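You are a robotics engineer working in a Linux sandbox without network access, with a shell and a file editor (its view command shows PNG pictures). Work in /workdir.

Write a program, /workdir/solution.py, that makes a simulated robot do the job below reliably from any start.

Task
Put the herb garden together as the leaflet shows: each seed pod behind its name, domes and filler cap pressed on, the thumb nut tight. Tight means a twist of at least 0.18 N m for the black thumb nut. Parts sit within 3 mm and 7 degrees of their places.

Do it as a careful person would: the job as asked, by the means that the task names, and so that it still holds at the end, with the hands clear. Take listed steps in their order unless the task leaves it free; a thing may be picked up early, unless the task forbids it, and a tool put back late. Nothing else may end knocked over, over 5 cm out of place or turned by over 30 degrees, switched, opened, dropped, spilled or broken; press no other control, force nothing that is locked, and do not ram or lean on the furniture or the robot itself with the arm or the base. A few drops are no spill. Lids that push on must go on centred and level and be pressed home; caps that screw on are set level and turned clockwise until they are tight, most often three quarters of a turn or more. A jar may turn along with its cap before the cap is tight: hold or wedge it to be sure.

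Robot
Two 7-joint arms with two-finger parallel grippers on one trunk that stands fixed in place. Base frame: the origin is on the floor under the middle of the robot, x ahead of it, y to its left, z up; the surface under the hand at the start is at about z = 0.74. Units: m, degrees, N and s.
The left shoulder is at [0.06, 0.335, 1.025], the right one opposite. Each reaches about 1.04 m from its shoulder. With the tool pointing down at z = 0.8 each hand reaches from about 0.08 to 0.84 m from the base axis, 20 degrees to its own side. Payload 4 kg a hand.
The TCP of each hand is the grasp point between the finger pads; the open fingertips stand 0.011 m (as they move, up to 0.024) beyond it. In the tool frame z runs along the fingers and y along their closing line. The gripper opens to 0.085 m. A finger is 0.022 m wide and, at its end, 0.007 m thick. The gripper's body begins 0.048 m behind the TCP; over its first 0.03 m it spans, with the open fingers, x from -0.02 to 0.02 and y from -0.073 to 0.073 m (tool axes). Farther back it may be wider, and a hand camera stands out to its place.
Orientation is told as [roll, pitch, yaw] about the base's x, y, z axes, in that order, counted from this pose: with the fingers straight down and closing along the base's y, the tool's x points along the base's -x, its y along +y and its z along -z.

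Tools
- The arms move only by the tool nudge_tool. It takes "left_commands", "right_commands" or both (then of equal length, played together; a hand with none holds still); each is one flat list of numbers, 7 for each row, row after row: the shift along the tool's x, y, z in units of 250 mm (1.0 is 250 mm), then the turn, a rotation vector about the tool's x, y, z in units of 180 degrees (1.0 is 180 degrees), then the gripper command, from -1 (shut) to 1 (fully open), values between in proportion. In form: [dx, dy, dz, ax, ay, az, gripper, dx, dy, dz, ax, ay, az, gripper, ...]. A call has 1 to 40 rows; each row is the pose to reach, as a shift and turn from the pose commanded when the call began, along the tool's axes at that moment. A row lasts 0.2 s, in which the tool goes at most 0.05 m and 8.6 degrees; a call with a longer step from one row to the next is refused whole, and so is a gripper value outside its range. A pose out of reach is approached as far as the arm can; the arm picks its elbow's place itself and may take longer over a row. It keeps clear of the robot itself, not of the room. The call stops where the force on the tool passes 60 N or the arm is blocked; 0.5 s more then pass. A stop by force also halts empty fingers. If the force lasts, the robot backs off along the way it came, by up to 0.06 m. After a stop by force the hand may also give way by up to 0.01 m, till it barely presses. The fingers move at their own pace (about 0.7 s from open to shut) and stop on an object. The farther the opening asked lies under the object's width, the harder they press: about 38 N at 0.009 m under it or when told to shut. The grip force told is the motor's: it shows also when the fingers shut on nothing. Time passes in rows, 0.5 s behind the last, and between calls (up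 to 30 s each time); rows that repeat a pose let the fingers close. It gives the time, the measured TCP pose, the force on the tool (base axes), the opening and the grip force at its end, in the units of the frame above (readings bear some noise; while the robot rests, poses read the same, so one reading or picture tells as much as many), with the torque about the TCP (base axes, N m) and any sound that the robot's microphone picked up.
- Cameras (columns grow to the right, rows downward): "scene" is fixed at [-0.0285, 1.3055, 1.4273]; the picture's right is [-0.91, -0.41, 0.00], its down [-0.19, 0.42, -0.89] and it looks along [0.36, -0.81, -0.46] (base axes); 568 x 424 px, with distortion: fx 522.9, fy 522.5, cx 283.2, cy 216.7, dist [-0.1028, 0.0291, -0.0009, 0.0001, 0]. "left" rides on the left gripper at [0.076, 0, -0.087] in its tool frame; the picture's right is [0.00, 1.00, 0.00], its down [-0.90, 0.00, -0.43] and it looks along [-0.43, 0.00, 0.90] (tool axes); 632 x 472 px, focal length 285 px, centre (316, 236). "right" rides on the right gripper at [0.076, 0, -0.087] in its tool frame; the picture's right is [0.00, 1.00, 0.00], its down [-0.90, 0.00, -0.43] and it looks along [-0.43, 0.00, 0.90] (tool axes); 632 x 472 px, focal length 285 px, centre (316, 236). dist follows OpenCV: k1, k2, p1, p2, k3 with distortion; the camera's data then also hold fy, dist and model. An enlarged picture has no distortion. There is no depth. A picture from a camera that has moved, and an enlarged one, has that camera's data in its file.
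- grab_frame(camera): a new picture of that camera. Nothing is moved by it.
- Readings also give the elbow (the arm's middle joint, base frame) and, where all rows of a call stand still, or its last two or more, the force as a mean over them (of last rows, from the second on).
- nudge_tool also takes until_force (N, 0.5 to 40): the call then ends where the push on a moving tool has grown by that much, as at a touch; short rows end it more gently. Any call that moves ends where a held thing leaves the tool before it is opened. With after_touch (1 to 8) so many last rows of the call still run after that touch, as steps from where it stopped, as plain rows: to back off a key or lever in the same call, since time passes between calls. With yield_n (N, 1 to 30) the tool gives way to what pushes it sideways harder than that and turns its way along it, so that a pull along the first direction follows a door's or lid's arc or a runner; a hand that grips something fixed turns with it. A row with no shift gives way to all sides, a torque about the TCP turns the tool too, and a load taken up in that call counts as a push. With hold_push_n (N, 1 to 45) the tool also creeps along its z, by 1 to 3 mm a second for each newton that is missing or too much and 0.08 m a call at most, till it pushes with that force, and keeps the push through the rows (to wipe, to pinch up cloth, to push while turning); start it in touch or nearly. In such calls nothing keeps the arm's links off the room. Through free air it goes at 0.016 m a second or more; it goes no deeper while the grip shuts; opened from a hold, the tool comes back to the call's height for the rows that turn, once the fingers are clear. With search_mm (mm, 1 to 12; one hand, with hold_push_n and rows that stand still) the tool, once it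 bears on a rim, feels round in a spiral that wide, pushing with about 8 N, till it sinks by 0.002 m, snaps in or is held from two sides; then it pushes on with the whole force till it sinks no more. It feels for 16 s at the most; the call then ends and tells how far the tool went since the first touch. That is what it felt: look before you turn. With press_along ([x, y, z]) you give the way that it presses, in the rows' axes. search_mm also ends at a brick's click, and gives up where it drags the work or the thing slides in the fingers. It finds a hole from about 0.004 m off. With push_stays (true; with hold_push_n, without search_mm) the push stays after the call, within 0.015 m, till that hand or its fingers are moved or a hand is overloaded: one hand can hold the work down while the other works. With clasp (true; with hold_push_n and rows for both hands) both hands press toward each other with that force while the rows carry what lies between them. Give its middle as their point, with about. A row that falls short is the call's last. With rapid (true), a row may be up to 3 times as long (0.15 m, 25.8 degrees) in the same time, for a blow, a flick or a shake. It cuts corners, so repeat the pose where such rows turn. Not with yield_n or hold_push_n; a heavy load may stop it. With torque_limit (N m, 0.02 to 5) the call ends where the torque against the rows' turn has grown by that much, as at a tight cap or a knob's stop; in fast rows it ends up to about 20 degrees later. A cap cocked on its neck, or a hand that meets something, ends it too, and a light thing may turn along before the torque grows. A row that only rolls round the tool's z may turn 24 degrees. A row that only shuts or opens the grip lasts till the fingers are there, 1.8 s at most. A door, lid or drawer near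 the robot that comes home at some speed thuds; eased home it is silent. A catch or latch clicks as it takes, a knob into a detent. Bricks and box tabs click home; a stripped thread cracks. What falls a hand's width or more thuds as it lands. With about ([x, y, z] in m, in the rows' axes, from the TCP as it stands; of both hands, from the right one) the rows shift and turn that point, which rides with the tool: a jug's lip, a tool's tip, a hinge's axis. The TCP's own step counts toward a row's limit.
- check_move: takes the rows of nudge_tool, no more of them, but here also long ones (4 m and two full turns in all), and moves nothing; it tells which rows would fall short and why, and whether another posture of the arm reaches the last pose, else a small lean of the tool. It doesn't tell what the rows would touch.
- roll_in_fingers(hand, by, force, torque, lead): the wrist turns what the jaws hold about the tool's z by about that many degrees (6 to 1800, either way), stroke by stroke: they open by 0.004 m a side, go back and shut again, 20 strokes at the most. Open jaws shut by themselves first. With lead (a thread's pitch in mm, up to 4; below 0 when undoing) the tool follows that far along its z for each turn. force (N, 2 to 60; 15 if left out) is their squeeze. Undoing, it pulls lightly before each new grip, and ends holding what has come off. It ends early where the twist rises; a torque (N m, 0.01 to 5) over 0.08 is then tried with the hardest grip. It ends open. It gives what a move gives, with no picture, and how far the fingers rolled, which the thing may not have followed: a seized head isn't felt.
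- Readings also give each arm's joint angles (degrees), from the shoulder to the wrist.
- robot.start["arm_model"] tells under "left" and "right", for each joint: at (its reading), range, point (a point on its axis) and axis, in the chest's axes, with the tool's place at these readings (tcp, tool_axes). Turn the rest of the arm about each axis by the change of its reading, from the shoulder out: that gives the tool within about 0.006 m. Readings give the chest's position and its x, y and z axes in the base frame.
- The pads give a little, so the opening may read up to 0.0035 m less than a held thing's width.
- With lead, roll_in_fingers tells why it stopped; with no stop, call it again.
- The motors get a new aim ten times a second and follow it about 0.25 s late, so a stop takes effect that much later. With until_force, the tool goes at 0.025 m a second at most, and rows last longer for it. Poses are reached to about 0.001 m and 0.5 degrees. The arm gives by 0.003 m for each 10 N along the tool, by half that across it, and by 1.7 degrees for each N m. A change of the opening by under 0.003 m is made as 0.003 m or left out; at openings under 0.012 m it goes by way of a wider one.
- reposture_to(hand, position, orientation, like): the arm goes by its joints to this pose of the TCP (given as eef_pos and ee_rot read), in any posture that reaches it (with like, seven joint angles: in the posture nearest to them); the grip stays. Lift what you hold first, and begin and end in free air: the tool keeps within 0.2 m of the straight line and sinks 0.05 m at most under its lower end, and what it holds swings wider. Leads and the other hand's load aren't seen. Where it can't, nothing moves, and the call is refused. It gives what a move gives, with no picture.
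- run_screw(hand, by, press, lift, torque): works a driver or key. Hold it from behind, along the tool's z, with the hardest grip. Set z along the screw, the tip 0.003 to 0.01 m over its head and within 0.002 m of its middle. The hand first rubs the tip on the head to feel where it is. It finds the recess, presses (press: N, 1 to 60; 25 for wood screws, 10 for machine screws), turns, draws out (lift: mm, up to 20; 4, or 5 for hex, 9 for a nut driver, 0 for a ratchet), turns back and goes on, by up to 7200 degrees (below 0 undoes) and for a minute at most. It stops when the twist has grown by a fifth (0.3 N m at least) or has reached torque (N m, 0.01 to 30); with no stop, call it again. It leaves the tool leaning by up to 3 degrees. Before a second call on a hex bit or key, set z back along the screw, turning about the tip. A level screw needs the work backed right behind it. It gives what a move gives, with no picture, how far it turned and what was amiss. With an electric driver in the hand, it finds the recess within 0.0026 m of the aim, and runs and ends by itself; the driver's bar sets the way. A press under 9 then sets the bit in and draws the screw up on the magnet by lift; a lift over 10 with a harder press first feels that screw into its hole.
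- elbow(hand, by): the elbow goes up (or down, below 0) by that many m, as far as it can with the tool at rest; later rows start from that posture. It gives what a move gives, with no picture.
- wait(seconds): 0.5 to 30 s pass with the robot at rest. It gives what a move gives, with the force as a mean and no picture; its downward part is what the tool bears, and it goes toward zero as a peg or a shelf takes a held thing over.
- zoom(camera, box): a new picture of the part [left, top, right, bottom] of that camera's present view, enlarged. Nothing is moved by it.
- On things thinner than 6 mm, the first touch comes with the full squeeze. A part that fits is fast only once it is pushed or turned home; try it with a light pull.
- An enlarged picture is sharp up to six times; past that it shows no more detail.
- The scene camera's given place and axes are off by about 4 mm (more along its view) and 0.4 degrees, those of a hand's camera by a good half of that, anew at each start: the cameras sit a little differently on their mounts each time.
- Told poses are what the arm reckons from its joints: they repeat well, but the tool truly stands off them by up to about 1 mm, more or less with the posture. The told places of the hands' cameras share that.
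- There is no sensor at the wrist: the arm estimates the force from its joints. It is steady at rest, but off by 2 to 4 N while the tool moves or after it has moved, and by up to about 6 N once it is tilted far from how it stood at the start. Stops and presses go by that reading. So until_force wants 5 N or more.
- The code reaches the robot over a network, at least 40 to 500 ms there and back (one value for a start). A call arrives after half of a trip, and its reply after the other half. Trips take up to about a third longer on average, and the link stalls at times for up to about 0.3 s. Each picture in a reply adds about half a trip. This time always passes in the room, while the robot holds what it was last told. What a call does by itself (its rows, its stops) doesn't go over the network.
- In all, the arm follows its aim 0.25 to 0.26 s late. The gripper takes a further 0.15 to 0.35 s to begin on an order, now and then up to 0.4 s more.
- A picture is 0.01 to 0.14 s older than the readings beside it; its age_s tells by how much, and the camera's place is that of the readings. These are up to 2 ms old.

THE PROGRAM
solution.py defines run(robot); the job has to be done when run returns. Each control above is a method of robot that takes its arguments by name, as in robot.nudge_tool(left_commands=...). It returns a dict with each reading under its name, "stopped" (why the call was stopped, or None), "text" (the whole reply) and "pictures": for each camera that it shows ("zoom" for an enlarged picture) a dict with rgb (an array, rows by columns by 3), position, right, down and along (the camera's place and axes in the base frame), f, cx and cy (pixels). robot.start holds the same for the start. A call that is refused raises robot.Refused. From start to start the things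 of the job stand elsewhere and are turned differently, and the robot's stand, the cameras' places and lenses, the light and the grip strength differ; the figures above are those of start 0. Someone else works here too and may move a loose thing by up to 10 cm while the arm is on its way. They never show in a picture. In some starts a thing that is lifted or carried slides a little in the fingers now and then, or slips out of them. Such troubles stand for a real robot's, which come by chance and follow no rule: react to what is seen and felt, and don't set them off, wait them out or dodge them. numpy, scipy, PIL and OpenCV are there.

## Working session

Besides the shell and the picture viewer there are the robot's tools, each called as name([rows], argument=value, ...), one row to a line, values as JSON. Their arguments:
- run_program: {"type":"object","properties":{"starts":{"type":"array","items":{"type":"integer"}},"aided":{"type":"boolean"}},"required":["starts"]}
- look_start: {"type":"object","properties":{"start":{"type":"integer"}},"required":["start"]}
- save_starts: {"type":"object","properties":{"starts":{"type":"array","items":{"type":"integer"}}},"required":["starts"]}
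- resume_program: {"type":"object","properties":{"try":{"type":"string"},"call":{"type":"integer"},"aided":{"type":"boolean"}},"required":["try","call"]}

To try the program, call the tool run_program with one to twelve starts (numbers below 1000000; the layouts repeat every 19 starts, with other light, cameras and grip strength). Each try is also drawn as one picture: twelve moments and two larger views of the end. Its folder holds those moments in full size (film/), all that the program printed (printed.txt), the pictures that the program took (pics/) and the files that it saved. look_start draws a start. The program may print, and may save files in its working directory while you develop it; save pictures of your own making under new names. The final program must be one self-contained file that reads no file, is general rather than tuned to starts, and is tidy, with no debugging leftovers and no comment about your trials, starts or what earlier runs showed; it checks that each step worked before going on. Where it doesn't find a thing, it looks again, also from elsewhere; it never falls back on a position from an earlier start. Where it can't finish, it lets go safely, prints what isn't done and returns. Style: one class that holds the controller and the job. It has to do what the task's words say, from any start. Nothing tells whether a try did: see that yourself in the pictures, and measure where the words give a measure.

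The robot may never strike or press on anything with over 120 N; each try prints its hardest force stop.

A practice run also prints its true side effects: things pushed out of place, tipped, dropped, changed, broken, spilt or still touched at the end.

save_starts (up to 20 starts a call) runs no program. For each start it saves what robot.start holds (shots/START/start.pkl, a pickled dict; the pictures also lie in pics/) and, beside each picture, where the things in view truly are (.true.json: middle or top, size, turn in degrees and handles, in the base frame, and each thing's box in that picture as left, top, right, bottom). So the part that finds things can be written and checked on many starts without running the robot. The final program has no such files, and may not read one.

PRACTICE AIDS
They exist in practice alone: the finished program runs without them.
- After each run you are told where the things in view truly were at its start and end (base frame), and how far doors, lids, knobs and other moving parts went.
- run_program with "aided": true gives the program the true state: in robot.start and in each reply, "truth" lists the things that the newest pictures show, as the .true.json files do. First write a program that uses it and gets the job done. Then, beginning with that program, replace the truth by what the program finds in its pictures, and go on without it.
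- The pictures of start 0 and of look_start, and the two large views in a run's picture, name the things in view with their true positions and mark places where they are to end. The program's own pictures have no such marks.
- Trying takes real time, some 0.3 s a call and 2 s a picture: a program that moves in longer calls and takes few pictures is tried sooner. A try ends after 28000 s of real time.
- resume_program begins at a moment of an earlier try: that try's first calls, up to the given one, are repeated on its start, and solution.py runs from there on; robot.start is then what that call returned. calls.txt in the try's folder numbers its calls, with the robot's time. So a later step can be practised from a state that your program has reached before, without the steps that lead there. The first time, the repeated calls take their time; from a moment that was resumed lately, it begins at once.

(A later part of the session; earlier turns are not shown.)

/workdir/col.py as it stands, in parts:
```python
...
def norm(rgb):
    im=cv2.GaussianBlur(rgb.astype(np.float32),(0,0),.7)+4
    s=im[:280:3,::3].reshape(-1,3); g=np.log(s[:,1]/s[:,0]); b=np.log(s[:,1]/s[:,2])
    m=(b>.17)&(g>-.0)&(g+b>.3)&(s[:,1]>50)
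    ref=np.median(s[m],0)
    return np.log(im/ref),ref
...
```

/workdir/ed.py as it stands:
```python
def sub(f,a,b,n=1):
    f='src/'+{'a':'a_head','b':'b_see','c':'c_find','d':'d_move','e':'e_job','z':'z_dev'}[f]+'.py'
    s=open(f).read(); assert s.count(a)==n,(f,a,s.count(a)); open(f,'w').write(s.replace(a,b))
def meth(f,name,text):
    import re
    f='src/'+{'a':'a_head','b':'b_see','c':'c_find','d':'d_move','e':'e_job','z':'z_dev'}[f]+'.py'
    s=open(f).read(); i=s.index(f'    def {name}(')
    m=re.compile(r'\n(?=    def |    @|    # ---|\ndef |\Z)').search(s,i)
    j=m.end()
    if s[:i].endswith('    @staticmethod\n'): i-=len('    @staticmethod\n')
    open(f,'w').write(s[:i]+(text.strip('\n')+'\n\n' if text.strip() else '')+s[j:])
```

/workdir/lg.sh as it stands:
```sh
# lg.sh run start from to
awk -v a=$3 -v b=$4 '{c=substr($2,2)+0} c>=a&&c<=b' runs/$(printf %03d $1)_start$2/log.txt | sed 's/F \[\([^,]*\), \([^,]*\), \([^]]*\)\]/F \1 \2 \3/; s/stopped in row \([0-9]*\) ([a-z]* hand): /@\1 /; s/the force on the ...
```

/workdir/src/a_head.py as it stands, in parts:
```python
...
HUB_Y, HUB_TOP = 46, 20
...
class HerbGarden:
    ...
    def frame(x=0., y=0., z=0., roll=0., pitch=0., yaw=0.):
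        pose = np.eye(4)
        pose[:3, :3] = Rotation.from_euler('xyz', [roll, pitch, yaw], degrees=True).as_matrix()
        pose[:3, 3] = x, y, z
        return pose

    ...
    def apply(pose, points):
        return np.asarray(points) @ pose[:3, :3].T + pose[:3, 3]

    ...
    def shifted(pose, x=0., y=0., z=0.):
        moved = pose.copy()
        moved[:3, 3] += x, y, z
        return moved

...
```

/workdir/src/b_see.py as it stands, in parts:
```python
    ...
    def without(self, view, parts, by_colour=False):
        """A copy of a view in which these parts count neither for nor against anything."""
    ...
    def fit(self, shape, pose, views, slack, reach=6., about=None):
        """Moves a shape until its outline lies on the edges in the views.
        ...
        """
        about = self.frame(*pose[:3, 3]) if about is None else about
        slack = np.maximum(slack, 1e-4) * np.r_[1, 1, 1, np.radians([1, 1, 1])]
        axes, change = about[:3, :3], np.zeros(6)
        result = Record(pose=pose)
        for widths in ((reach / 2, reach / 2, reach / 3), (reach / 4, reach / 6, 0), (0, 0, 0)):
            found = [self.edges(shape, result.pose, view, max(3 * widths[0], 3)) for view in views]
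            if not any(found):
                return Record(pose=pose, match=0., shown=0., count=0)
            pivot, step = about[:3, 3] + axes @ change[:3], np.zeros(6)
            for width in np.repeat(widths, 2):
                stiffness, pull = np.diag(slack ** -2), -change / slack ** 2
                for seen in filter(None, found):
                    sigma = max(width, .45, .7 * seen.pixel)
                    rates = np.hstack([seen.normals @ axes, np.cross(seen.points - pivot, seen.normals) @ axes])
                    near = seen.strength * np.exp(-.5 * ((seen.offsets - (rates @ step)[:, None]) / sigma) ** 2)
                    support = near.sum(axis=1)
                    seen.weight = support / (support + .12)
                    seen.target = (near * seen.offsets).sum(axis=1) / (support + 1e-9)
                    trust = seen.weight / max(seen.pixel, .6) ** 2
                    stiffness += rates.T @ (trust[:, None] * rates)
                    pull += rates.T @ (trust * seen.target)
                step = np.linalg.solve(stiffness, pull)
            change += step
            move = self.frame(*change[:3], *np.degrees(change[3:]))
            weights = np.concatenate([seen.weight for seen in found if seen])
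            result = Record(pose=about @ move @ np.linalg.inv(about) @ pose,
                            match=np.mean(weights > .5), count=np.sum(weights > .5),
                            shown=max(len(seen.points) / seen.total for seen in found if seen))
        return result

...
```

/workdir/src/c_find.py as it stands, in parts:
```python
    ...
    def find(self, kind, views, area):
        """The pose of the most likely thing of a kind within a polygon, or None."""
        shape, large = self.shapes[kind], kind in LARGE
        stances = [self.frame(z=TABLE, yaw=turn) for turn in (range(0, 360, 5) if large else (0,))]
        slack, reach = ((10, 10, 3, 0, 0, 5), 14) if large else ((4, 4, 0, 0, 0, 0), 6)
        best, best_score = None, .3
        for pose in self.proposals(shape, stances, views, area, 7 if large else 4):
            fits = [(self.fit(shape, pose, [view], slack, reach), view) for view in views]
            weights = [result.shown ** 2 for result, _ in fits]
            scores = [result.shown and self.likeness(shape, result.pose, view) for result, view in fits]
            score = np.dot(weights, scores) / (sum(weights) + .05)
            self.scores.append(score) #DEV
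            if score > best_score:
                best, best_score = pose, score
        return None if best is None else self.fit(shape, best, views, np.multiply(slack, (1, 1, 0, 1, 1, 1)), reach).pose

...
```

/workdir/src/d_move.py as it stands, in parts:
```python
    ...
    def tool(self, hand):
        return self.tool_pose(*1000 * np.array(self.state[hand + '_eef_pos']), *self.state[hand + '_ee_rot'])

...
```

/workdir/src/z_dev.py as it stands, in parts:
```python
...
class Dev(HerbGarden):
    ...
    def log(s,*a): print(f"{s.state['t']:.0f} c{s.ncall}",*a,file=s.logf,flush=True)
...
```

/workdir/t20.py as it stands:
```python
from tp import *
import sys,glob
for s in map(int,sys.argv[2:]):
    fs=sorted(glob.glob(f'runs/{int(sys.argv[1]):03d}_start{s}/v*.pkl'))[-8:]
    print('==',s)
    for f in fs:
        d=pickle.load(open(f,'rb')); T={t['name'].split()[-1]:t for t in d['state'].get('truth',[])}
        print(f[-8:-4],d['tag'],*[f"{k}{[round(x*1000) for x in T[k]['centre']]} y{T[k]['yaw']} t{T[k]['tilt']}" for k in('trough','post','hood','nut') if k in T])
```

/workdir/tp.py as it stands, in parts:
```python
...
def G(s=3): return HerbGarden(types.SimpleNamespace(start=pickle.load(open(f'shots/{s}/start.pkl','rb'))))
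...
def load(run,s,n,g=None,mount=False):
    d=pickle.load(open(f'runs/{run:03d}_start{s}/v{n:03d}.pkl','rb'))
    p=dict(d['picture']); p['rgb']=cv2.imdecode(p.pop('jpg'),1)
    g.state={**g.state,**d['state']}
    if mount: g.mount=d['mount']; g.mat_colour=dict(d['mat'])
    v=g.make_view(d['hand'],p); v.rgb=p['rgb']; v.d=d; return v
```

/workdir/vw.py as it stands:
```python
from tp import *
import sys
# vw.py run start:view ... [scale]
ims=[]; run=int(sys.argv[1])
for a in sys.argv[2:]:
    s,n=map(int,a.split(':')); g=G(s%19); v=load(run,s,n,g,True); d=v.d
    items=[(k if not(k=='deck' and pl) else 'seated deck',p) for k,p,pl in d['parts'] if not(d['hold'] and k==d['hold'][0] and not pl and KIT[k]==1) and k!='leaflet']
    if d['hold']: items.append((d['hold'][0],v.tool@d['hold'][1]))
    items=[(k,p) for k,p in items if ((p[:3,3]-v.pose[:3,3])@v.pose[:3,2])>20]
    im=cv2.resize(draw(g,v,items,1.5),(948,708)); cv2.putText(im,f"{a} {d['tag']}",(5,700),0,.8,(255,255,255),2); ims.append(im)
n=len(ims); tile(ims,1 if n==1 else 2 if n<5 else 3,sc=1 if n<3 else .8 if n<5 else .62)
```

```bash
cd /workdir && python - <<'E'
from ed import *
sub('c',"            self.scores.append(score) #DEV\n","")
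E
grep -n "install" runs/017_start39/log.txt | tail -3 | cut -c1-80; sh lg.sh 17 39 310 335 150; python t20.py 17 39 >/dev/null
```

```text
489:679 c304 install post ================ (193s)
530:750 c331 install RAISED Setback('the hood is not seen in its place')
557:    self.persist(lambda: self.install(place), self.recover)
c310   . l 6 uf: 6 624.3 529.4 766.9 -0.3 0.4 -97.7 F -0.4 2.0 0.1 g 39.9 0.0  
c311   . l 1  623.9 529.5 766.8 0.2 0.6 -97.6 F -0.2 1.6 0.4 g 24.0 40.9  
c312   . l 26  603.7 236.6 938.5 0.7 0.8 106.8 F -0.1 2.8 -1.2 g 24.0 40.9  
c313   . l 13  590.6 55.0 989.4 0.3 0.9 10.4 F 1.1 0.6 -1.1 g 24.0 41.2  
c314 view 84 left aim
c314 locate_held (-4.1 -0.5 26.5 178.8 -0.3 90.1 err1.2 -0.7 -0.2 yaw100.0 tilt0)
c315 view 85 left aim
c315 locate_base (post (1.0 126 4) 504.2 39.2 770.0 0.0 -0.0 100.4 err5.2 -6.8 0.5 yaw-82.0 tilt0)
c316   . l 6  545.3 47.5 992.8 -0.2 1.2 10.5 F 0.1 0.6 -1.1 g 24.0 40.7  
c317   . l 1  546.7 47.3 985.9 0.3 1.3 10.6 F 0.4 0.9 -1.2 g 24.0 41.1  
c318   . l 10 uf: 6 545.8 46.6 977.2 0.4 0.9 10.6 F 2.2 1.2 1.8 g 24.0 40.5 @5 TOUCH
c319   . l 2 hold_push_n: 10 search_mm: 4 545.2 46.4 976.7 0.5 1.5 10.1 F 1.4 1.3 6.5 g 24.0 40.8  
c320   . l 8 uf: 6 546.6 47.0 944.5 0.5 1.4 10.1 F 2.3 1.5 7.4 g 24.0 40.6  
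c321   . l 1  546.7 47.1 944.3 0.5 1.7 10.1 F 0.4 1.5 1.1 g 32.5 0.0  
c322   . l 2  544.7 46.9 985.6 0.5 1.1 10.1 F 2.3 1.4 -0.2 g 32.5 0.1  
c323   . l 1  546.6 47.7 988.7 0.5 1.7 10.1 F 0.7 1.5 -1.8 g 32.5 0.1  
c324 view 86 left inspect
c324 is_seated (hood False 0.25 4.02 -0.27 err3.4 -1.6 22.0 yaw100.0 tilt49)
c325   . l 19  524.2 62.1 1010.5 0.0 0.4 149.8 F 1.0 1.7 0.7 g 85.2 0.1  
c326 view 87 left inspect
c326 is_seated (hood False 0.34 6.32 0.18 err3.4 -1.6 22.0 yaw100.0 tilt49)
c327   . l 13  564.9 72.9 1049.8 0.2 -0.1 59.5 F -0.7 0.4 0.2 g 85.2 0.0  
c328 view 88 left inspect
c328 is_seated (hood False 0.29 0.9 -0.4 err3.4 -1.6 22.0 yaw100.0 tilt49)
c329   . l 21  538.6 29.5 1050.5 0.1 0.0 -149.2 F 1.9 2.1 -0.6 g 85.2 0.0  
c330   . l 4  533.5 21.4 1049.4 0.1 0.0 -120.3 F 1.5 1.9 1.0 g 85.2 0.1  
c331 view 89 left inspect
c331 is_seated (hood False 0.54 3.88 0.26 err3.4 -1.6 22.0 yaw100.0 tilt49)
c331 inspect RAISED Setback(the hood is not seen in its place)
c331 install RAISED Setback(the hood is not seen in its place)
c332   . l 1  533.6 21.5 1049.8 0.1 0.0 -120.5 F 1.4 1.9 0.9 g 85.2 0.1  
c333   . l 2  534.1 21.9 1079.8 0.1 0.0 -120.5 F 0.5 1.6 -0.1 g 85.2 0.2  
c334   . l 13  398.8 519.6 1070.7 -0.1 -0.1 -61.2 F 0.5 1.1 -0.3 g 85.2 0.2  
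c335   . r 10  399.4 -131.9 1100.0 -0.1 0.0 -149.1 F 0.6 1.0 -0.3 g 85.2 0.1  
```

```bash
cd /workdir && sh lg.sh 17 39 292 304 150; python vw.py 17 39:81 39:84 39:85 39:86
```

```text
c292   . l 15 uf: 6 670.9 344.8 890.5 -0.4 -0.1 90.0 F 0.4 1.4 0.5 g 33.7 0.0  
c293   . l 1  670.7 344.7 890.3 -0.3 -0.1 90.0 F 0.3 1.3 0.6 g 18.0 40.9  
c294   . l 18  493.5 87.7 975.3 -0.2 -0.1 100.0 F -0.3 0.0 -0.1 g 18.0 40.6  
c295 view 80 left aim
c295 locate_held (0.6 0.6 144.1 179.6 0.2 0.0 err0.7 -0.5 0.7 yaw-80.0 tilt0)
c295 locate_base (trough (0.98 164 0) 580.7 52.8 740.0 0.0 -0.0 100.0 err0.5 -0.4 0.0 yaw100.0 tilt0)
c296   . l 6  503.3 38.9 973.3 -0.2 -0.1 100.0 F 1.0 2.5 0.4 g 18.0 40.8  
c297   . l 1  502.7 40.3 961.9 -0.6 -0.2 100.0 F 0.7 1.0 -1.0 g 18.0 40.6  
c298   . l 11 uf: 6 503.7 38.7 954.9 -0.2 -0.2 100.0 F 2.1 2.0 0.4 g 18.0 41.2 @5 TOUCH
c299   . l 2 hold_push_n: 10 search_mm: 4 498.4 47.4 914.3 0.0 0.8 98.9 F -3.2 -0.6 9.5 g 18.0 40.9  
c300   . l 2 uf: 6 498.7 47.1 914.3 0.1 0.6 98.8 F -4.6 0.1 13.1 g 18.0 40.4  
c301   . l 1  498.9 47.1 914.4 0.0 0.5 98.8 F 0.0 1.0 0.3 g 26.0 0.0  
c302   . l 3  499.6 50.6 983.5 -0.5 0.0 99.3 F -0.1 0.8 -0.6 g 26.0 0.1  
c303   . l 1  499.0 47.0 991.2 0.0 0.5 98.8 F 0.8 1.9 -0.8 g 26.0 0.0  
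c304 view 81 left inspect
c304 is_seated (post True 0.78 3.55 0.0 err4.4 -6.8 0.5 yaw-82.0 tilt0)
c304 inspect 
c304 install post ================
c304 plan_pick (hood (left 270 0 40 4.6))
```

View /workdir/v/m1.png

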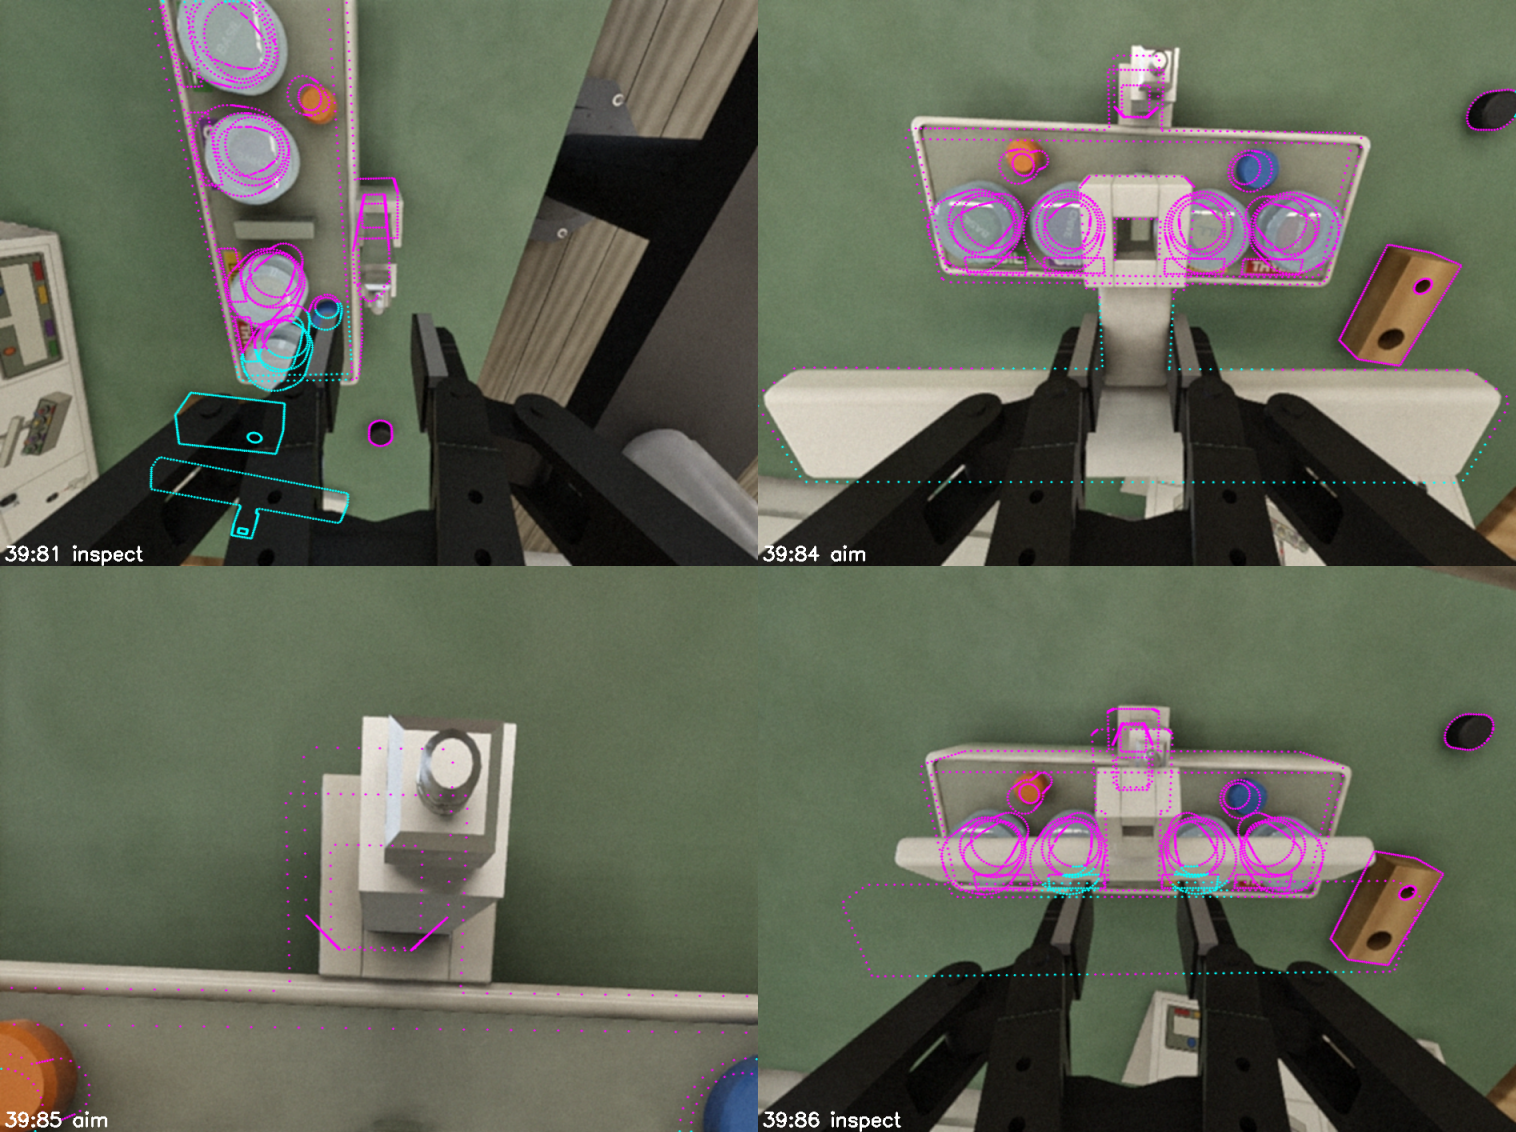

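```bash
cd /workdir && t(){ grep -v "^ \|^Trace\|^Attr" runs/017_start$1/log.txt | grep -B$2 -m1 RAISED | sed 's/F \[\([^,]*\), \([^,]*\), \([^]]*\)\]/F \1 \2 \3/; s/, / /g; s/ q7 [-0-9.]*//; s/ Tz [-0-9.]*//; s/stopped in row \([0-9]*\) ([a-z]* hand): /@\1 /; s/ ([0-9]*s)$//' | tr -d "'[]{}" | cut -c1-150; }; for s in 43 44 51; do echo == $s; t $s 6; done; for s in 47 56; do echo == $s; t $s 9; done; echo == 54; t 54 8; cat moved.py
```

```text
== 43
153 c70 inspect 
153 c70 install basket ================
153 c70 plan_pick (basket (right 195 0 63 0.7))
158 c71   . r 16  485.0 -587.8 849.8 -0.4 -0.3 -164.7 F 0.9 1.7 -1.7 g 62.9 0.0  
158 c72 view 24 right pick
158 c72 locate (basket np.False_ 483.9 -587.1 740.0 -0.0 0.0 0.0 err2.9 -61.1 0.0 yaw98.0 tilt0)
158 c72 relocate RAISED AttributeError("numpy.ndarray object has no attribute append")
== 44
452 c249   . r 4  525.1 164.0 853.9 0.3 7.8 -90.0 F 0.9 -1.7 1.4 g 44.4 0.0  
452 c250 view 68 right pick
452 c250 locate (cap np.True_ 525.9 165.8 740.0 0.0 -0.0 -0.0 )
454 c251   . r 5  524.7 163.3 795.6 -0.3 8.1 -90.1 F 1.5 -0.1 0.6 g 44.4 0.1  
454 c252 view 69 right pick
454 c252 locate (cap np.False_ 525.9 165.8 740.0 0.0 -0.0 -0.0 )
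454 c252 relocate RAISED AttributeError("numpy.ndarray object has no attribute append")
== 51
395 c219 inspect 
395 c219 install dome ================
395 c219 plan_pick (dome (right 255 0 70 6.3))
408 c220   . r 10  719.7 -371.0 844.5 -0.3 0.3 -104.9 F 1.9 1.1 -0.1 g 70.5 0.0  
408 c221 view 64 right pick
408 c221 locate (dome np.False_ 719.9 -371.0 740.0 -0.0 -0.0 0.0 err182.9 -332.0 -79.0 yaw151.0 tilt0)
408 c221 relocate RAISED AttributeError("numpy.ndarray object has no attribute append")
== 47
374 c205 view 60 right pick
374 c205 locate (dome np.True_ 442.6 -468.1 740.0 0.0 0.0 0.0 err0.6 0.9 0.0 yaw-88.0 tilt0)
377 c206   . r 4  442.3 -468.4 800.2 0.1 0.0 -165.0 F -0.5 -2.2 0.7 g 70.1 0.1  
377 c207 view 61 right pick
377 c207 locate (dome np.True_ 442.4 -468.2 740.0 0.0 0.0 0.0 err0.4 0.8 0.0 yaw-88.0 tilt0)
379 c208   . r 8 until_force: 6 442.7 -468.2 766.6 0.1 0.0 -165.0 F 0.2 0.4 2.1 g 70.1 0.0  
381 c209   . r 1  442.7 -468.3 767.0 0.0 0.0 -164.9 F -0.6 0.8 3.0 g 53.5 16.3  
381 c209 pick 
383 c210   . r 14  448.8 -337.9 869.5 0.1 0.2 -140.1 F 1.0 -2.0 1.2 g 51.1 0.1 @9 the held thing left the tool; the commanded pose is now the measured
383 c210 aim RAISED Setback(the dome slipped out of the fingers)
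== 56
103 c52 view 20 right pick
103 c52 locate (basket np.True_ 392.7 -506.5 740.0 0.0 0.0 -0.0 err-1.3 0.5 -0.0 yaw-56.0 tilt0)
106 c53   . r 3  391.8 -507.8 822.4 0.0 -0.1 -135.2 F 0.3 -0.2 -0.8 g 62.6 0.1  
106 c54 view 21 right pick
106 c54 locate (basket np.True_ 392.4 -506.6 740.0 0.0 -0.0 -0.0 err-1.6 0.4 -0.0 yaw-56.0 tilt0)
108 c55   . r 5 until_force: 6 393.2 -506.2 805.2 0.0 -0.2 -135.2 F -0.9 0.2 0.5 g 62.6 0.1  
109 c56   . r 1  393.2 -506.0 806.4 0.0 -0.2 -135.2 F -0.6 -0.4 0.5 g 45.8 17.7  
109 c56 pick 
110 c57   . r 17  392.8 -506.4 895.8 -0.1 0.0 -135.2 F 0.9 -0.1 0.6 g 43.0 0.1 @5 the held thing left the tool; the commanded pose is now the measured
110 c57 aim RAISED Setback(the basket slipped out of the fingers)
== 54
90 c40 view 17 left pick
90 c40 locate (deck np.True_ 439.7 14.5 740.0 0.0 0.0 -84.8 err-0.3 -0.5 -0.0 yaw-85.0 tilt0)
93 c41   . l 7 until_force: 6 439.5 14.0 776.0 0.0 0.1 -174.7 F 2.3 1.3 2.7 g 29.4 0.1  
94 c42   . l 1  439.3 14.0 775.9 0.0 0.1 -174.7 F 2.2 1.2 2.7 g 14.1 41.1  
94 c42 pick 
99 c43   . l 18  689.2 114.9 997.9 0.2 -0.2 94.3 F 2.4 0.6 -0.2 g 14.1 41.0  
99 c44 view 18 left aim
99 c44 locate_held (0.9 0.9 35.8 179.6 0.0 90.0 err-0.7 -0.1 0.1 yaw-176.0 tilt0)
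99 c44 locate_base RAISED Setback(the trough is not where it was)
import pickle,glob,sys,numpy as np
run=int(sys.argv[1])
for s in sys.argv[2:]:
    known=[]; out=[]; handled=set()
    for f in sorted(glob.glob(f'runs/{run:03d}_start{s}/v*.pkl')):
        d=pickle.load(open(f,'rb'))
        if d['hold']: handled.add(d['hold'][0])
        if 'deck' in handled: handled.add('trough')
        for t in d['state'].get('truth',[]):
            c=np.array(t['centre'])*1000; n=t['name']
            same=[k for m,k in known if m==n]
            if all(np.linalg.norm(c-k)>3 for k in same):
                if len(same)>=(4 if 'dome' in n or 'basket' in n else 1) and not any(h in n for h in handled): out.append(f"{f[-7:-4]} {n} {c} {min(np.linalg.norm(c-k) for k in same):.0f}")
                known.append((n,c))
    print(s,*out[:4],sep='; ')
```

```bash
cd /workdir && python vw.py 17 43:24 44:68 44:69 51:64 54:18 47:63; python moved.py 17 38 39 41 43 44 47 48 50 51 53 54 56 | cut -c1-200
```

```text
38
39
41
43
44
47
48
50
51
53
54; 015 herb trough [750.  57. 776.] 56; 016 herb trough [769.  59. 776.] 19
56
```

View /workdir/v/m1.png

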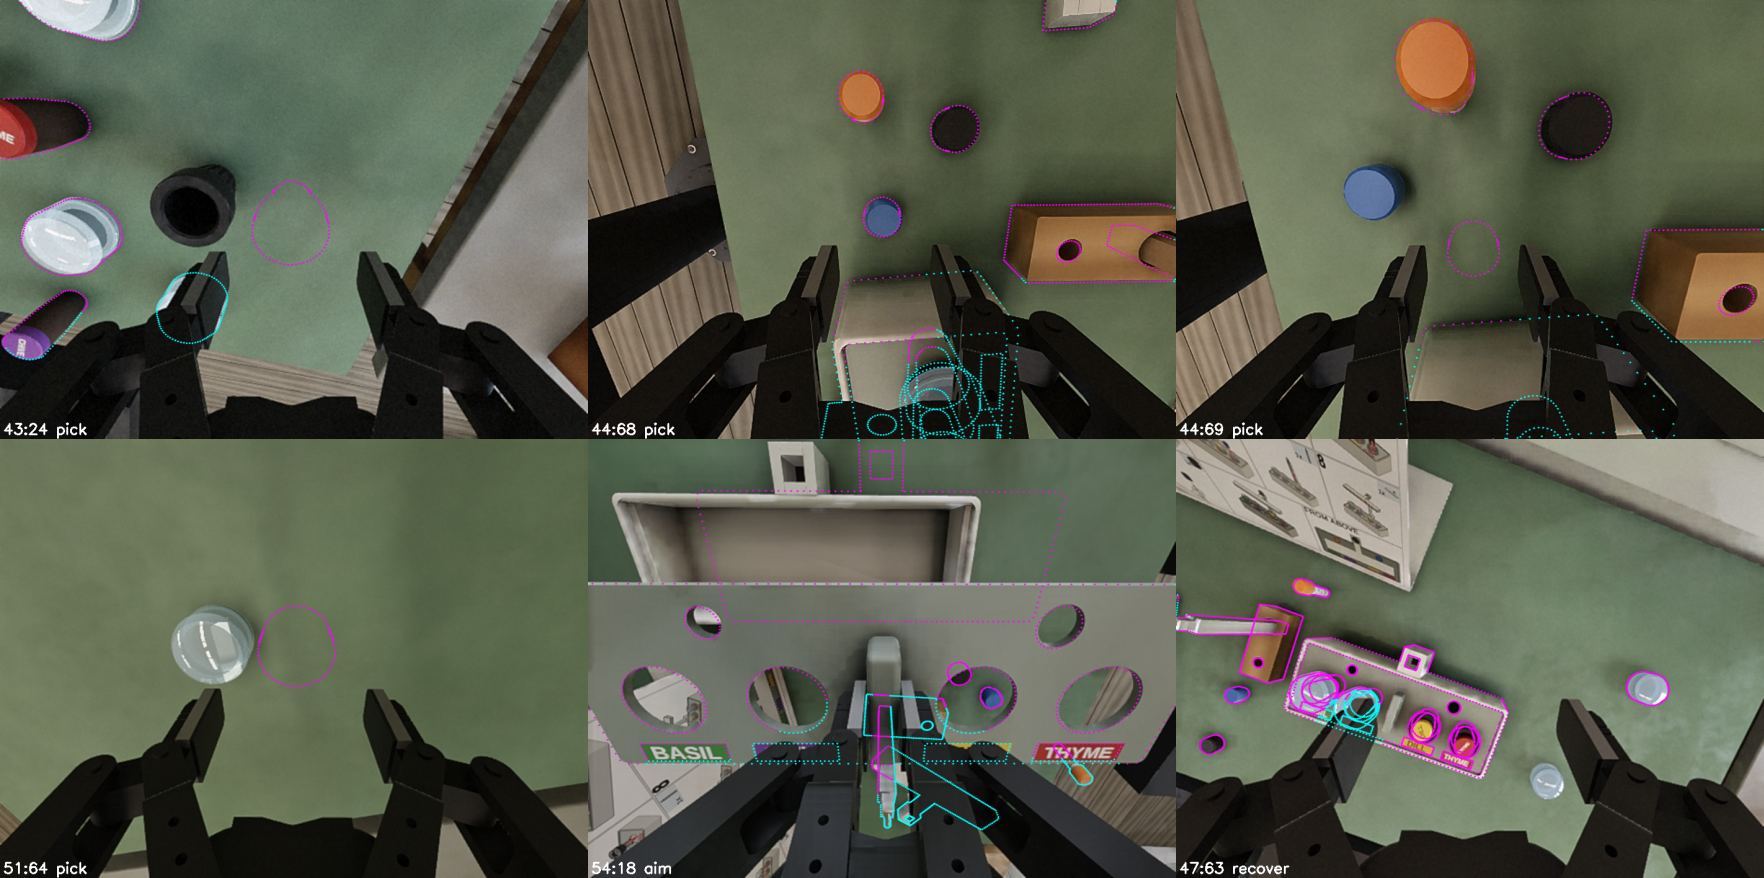

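```bash
cd /workdir && python - <<'E'
from ed import *
sub('b',"""                    seen.weight = support / (support + .12)
""","""                    seen.weight, seen.best = support / (support + .12), near.max(axis=1)
""")
sub('b',"count=np.sum(weights > .5),\n","count=np.sum(weights > .5),\n                            sharp=np.concatenate([seen.best for seen in found if seen]).mean(),\n")
sub('b',"match=0., shown=0., count=0)","match=0., shown=0., count=0, sharp=0.)")
E
cat > t25.py <<'E'
from tp import *
import sys,glob
for f in sorted(glob.glob('runs/01[567]_*/log.txt')):
    run,s=int(f[5:8]),int(f.split('start')[1].split('/')[0]); L=[l.split() for l in open(f)]; g=G(s%19); out=[]
    for i,l in enumerate(L):
        if l[2:3]==['locate_base'] and l[3][2:6] in('post','hood') or l[2:3]==['locate'] and l[3][2:6]=='post' and not any('loc' in o for o in out):
            k=l[3][2:6]; v=load(run,s,int(L[i-1][3]),g,True); P=[p for q,p,pl in v.d['parts'] if q==k][0]
            if v.d['hold']: v=g.without(v,[Record(kind=v.d['hold'][0],pose=v.tool@v.d['hold'][1])])
            sh,sl,pv,st=(('post head',(2,2,0,0,0,1.5),(0,0,0),2) if k=='post' else ('hub',(3,3,1,2,2,2),(0,HUB_Y,HUB_TOP),4))
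            R=[g.fit(g.shapes[sh],Q,[v],sl,1.25*st,Q@g.frame(*pv)) for x in range(-8,9,st) for y in range(-8,9,st) for Q in [g.shifted(P,x,y)]]
            b=max(R,key=lambda r:r.sharp); pos=lambda r:g.apply(r.pose,pv)
            o=[r for r in R if np.linalg.norm(pos(r)-pos(b))>1.2]
            out.append(f"{l[2][:3] if l[2]=='locate' else k}:{b.sharp*100:.0f}/{max([r.sharp for r in o]+[0])*100:.0f} m{max([r.match for r in o]+[0])*100:.0f} d{np.linalg.norm(pos(b)-g.apply(P,pv)):.1f}")
    if out: print(run,s,*out,sep=' | ',flush=True)
E
timeout 550 python t25.py
```

```text
15 | 20 | loc:80/49 m89 d0.4 | post:80/43 m85 d1.5
15 | 21 | loc:85/57 m100 d0.3 | post:85/63 m100 d0.5 | hood:76/54 m80 d4.3
15 | 23 | loc:85/52 m100 d0.5 | post:74/59 m100 d0.3 | hood:74/50 m83 d3.7
15 | 26 | loc:77/51 m93 d0.1 | post:76/59 m98 d0.5 | hood:68/49 m72 d3.6
15 | 27 | loc:76/54 m88 d1.4 | post:69/50 m90 d0.2 | hood:82/53 m67 d4.9
15 | 30 | loc:85/60 m92 d0.7 | post:80/61 m97 d0.4 | hood:81/54 m77 d2.7
15 | 32 | loc:86/60 m82 d0.5 | post:70/50 m89 d0.2 | hood:65/40 m72 d3.6
15 | 34 | loc:81/59 m88 d0.6 | post:79/47 m84 d5.8
15 | 35 | loc:79/52 m96 d0.3 | post:77/50 m96 d0.5 | hood:74/51 m75 d3.6
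15 | 36 | loc:81/58 m100 d0.4 | post:86/61 m100 d0.5 | hood:75/51 m97 d3.7
15 | 37 | loc:80/48 m87 d0.2 | post:75/43 m77 d0.6
16 | 20 | loc:77/54 m85 d0.7 | post:90/63 m93 d0.8 | hood:79/53 m69 d4.3
16 | 30 | loc:85/58 m92 d0.3 | post:79/58 m97 d0.1 | hood:82/54 m75 d2.5
16 | 34 | loc:81/50 m83 d0.7 | post:79/60 m92 d0.6 | hood:82/51 m77 d4.2
16 | 37 | loc:81/56 m85 d0.3 | post:84/61 m90 d0.4 | hood:69/42 m66 d4.5
17 | 38 | loc:84/50 m85 d0.8 | post:75/58 m90 d0.9 | hood:79/49 m93 d3.1
17 | 39 | loc:75/50 m100 d0.2 | post:84/54 m100 d7.5
17 | 41 | loc:84/56 m98 d0.3 | post:71/57 m99 d0.3 | hood:80/54 m79 d3.2
17 | 48 | loc:81/53 m93 d0.6 | post:79/62 m94 d0.4 | hood:77/52 m80 d3.5
17 | 50 | loc:80/50 m100 d0.8 | post:72/54 m100 d0.7 | hood:71/47 m81 d3.0
17 | 53 | loc:73/54 m88 d0.9 | post:59/39 m91 d3.0 | hood:80/52 m81 d2.1
```

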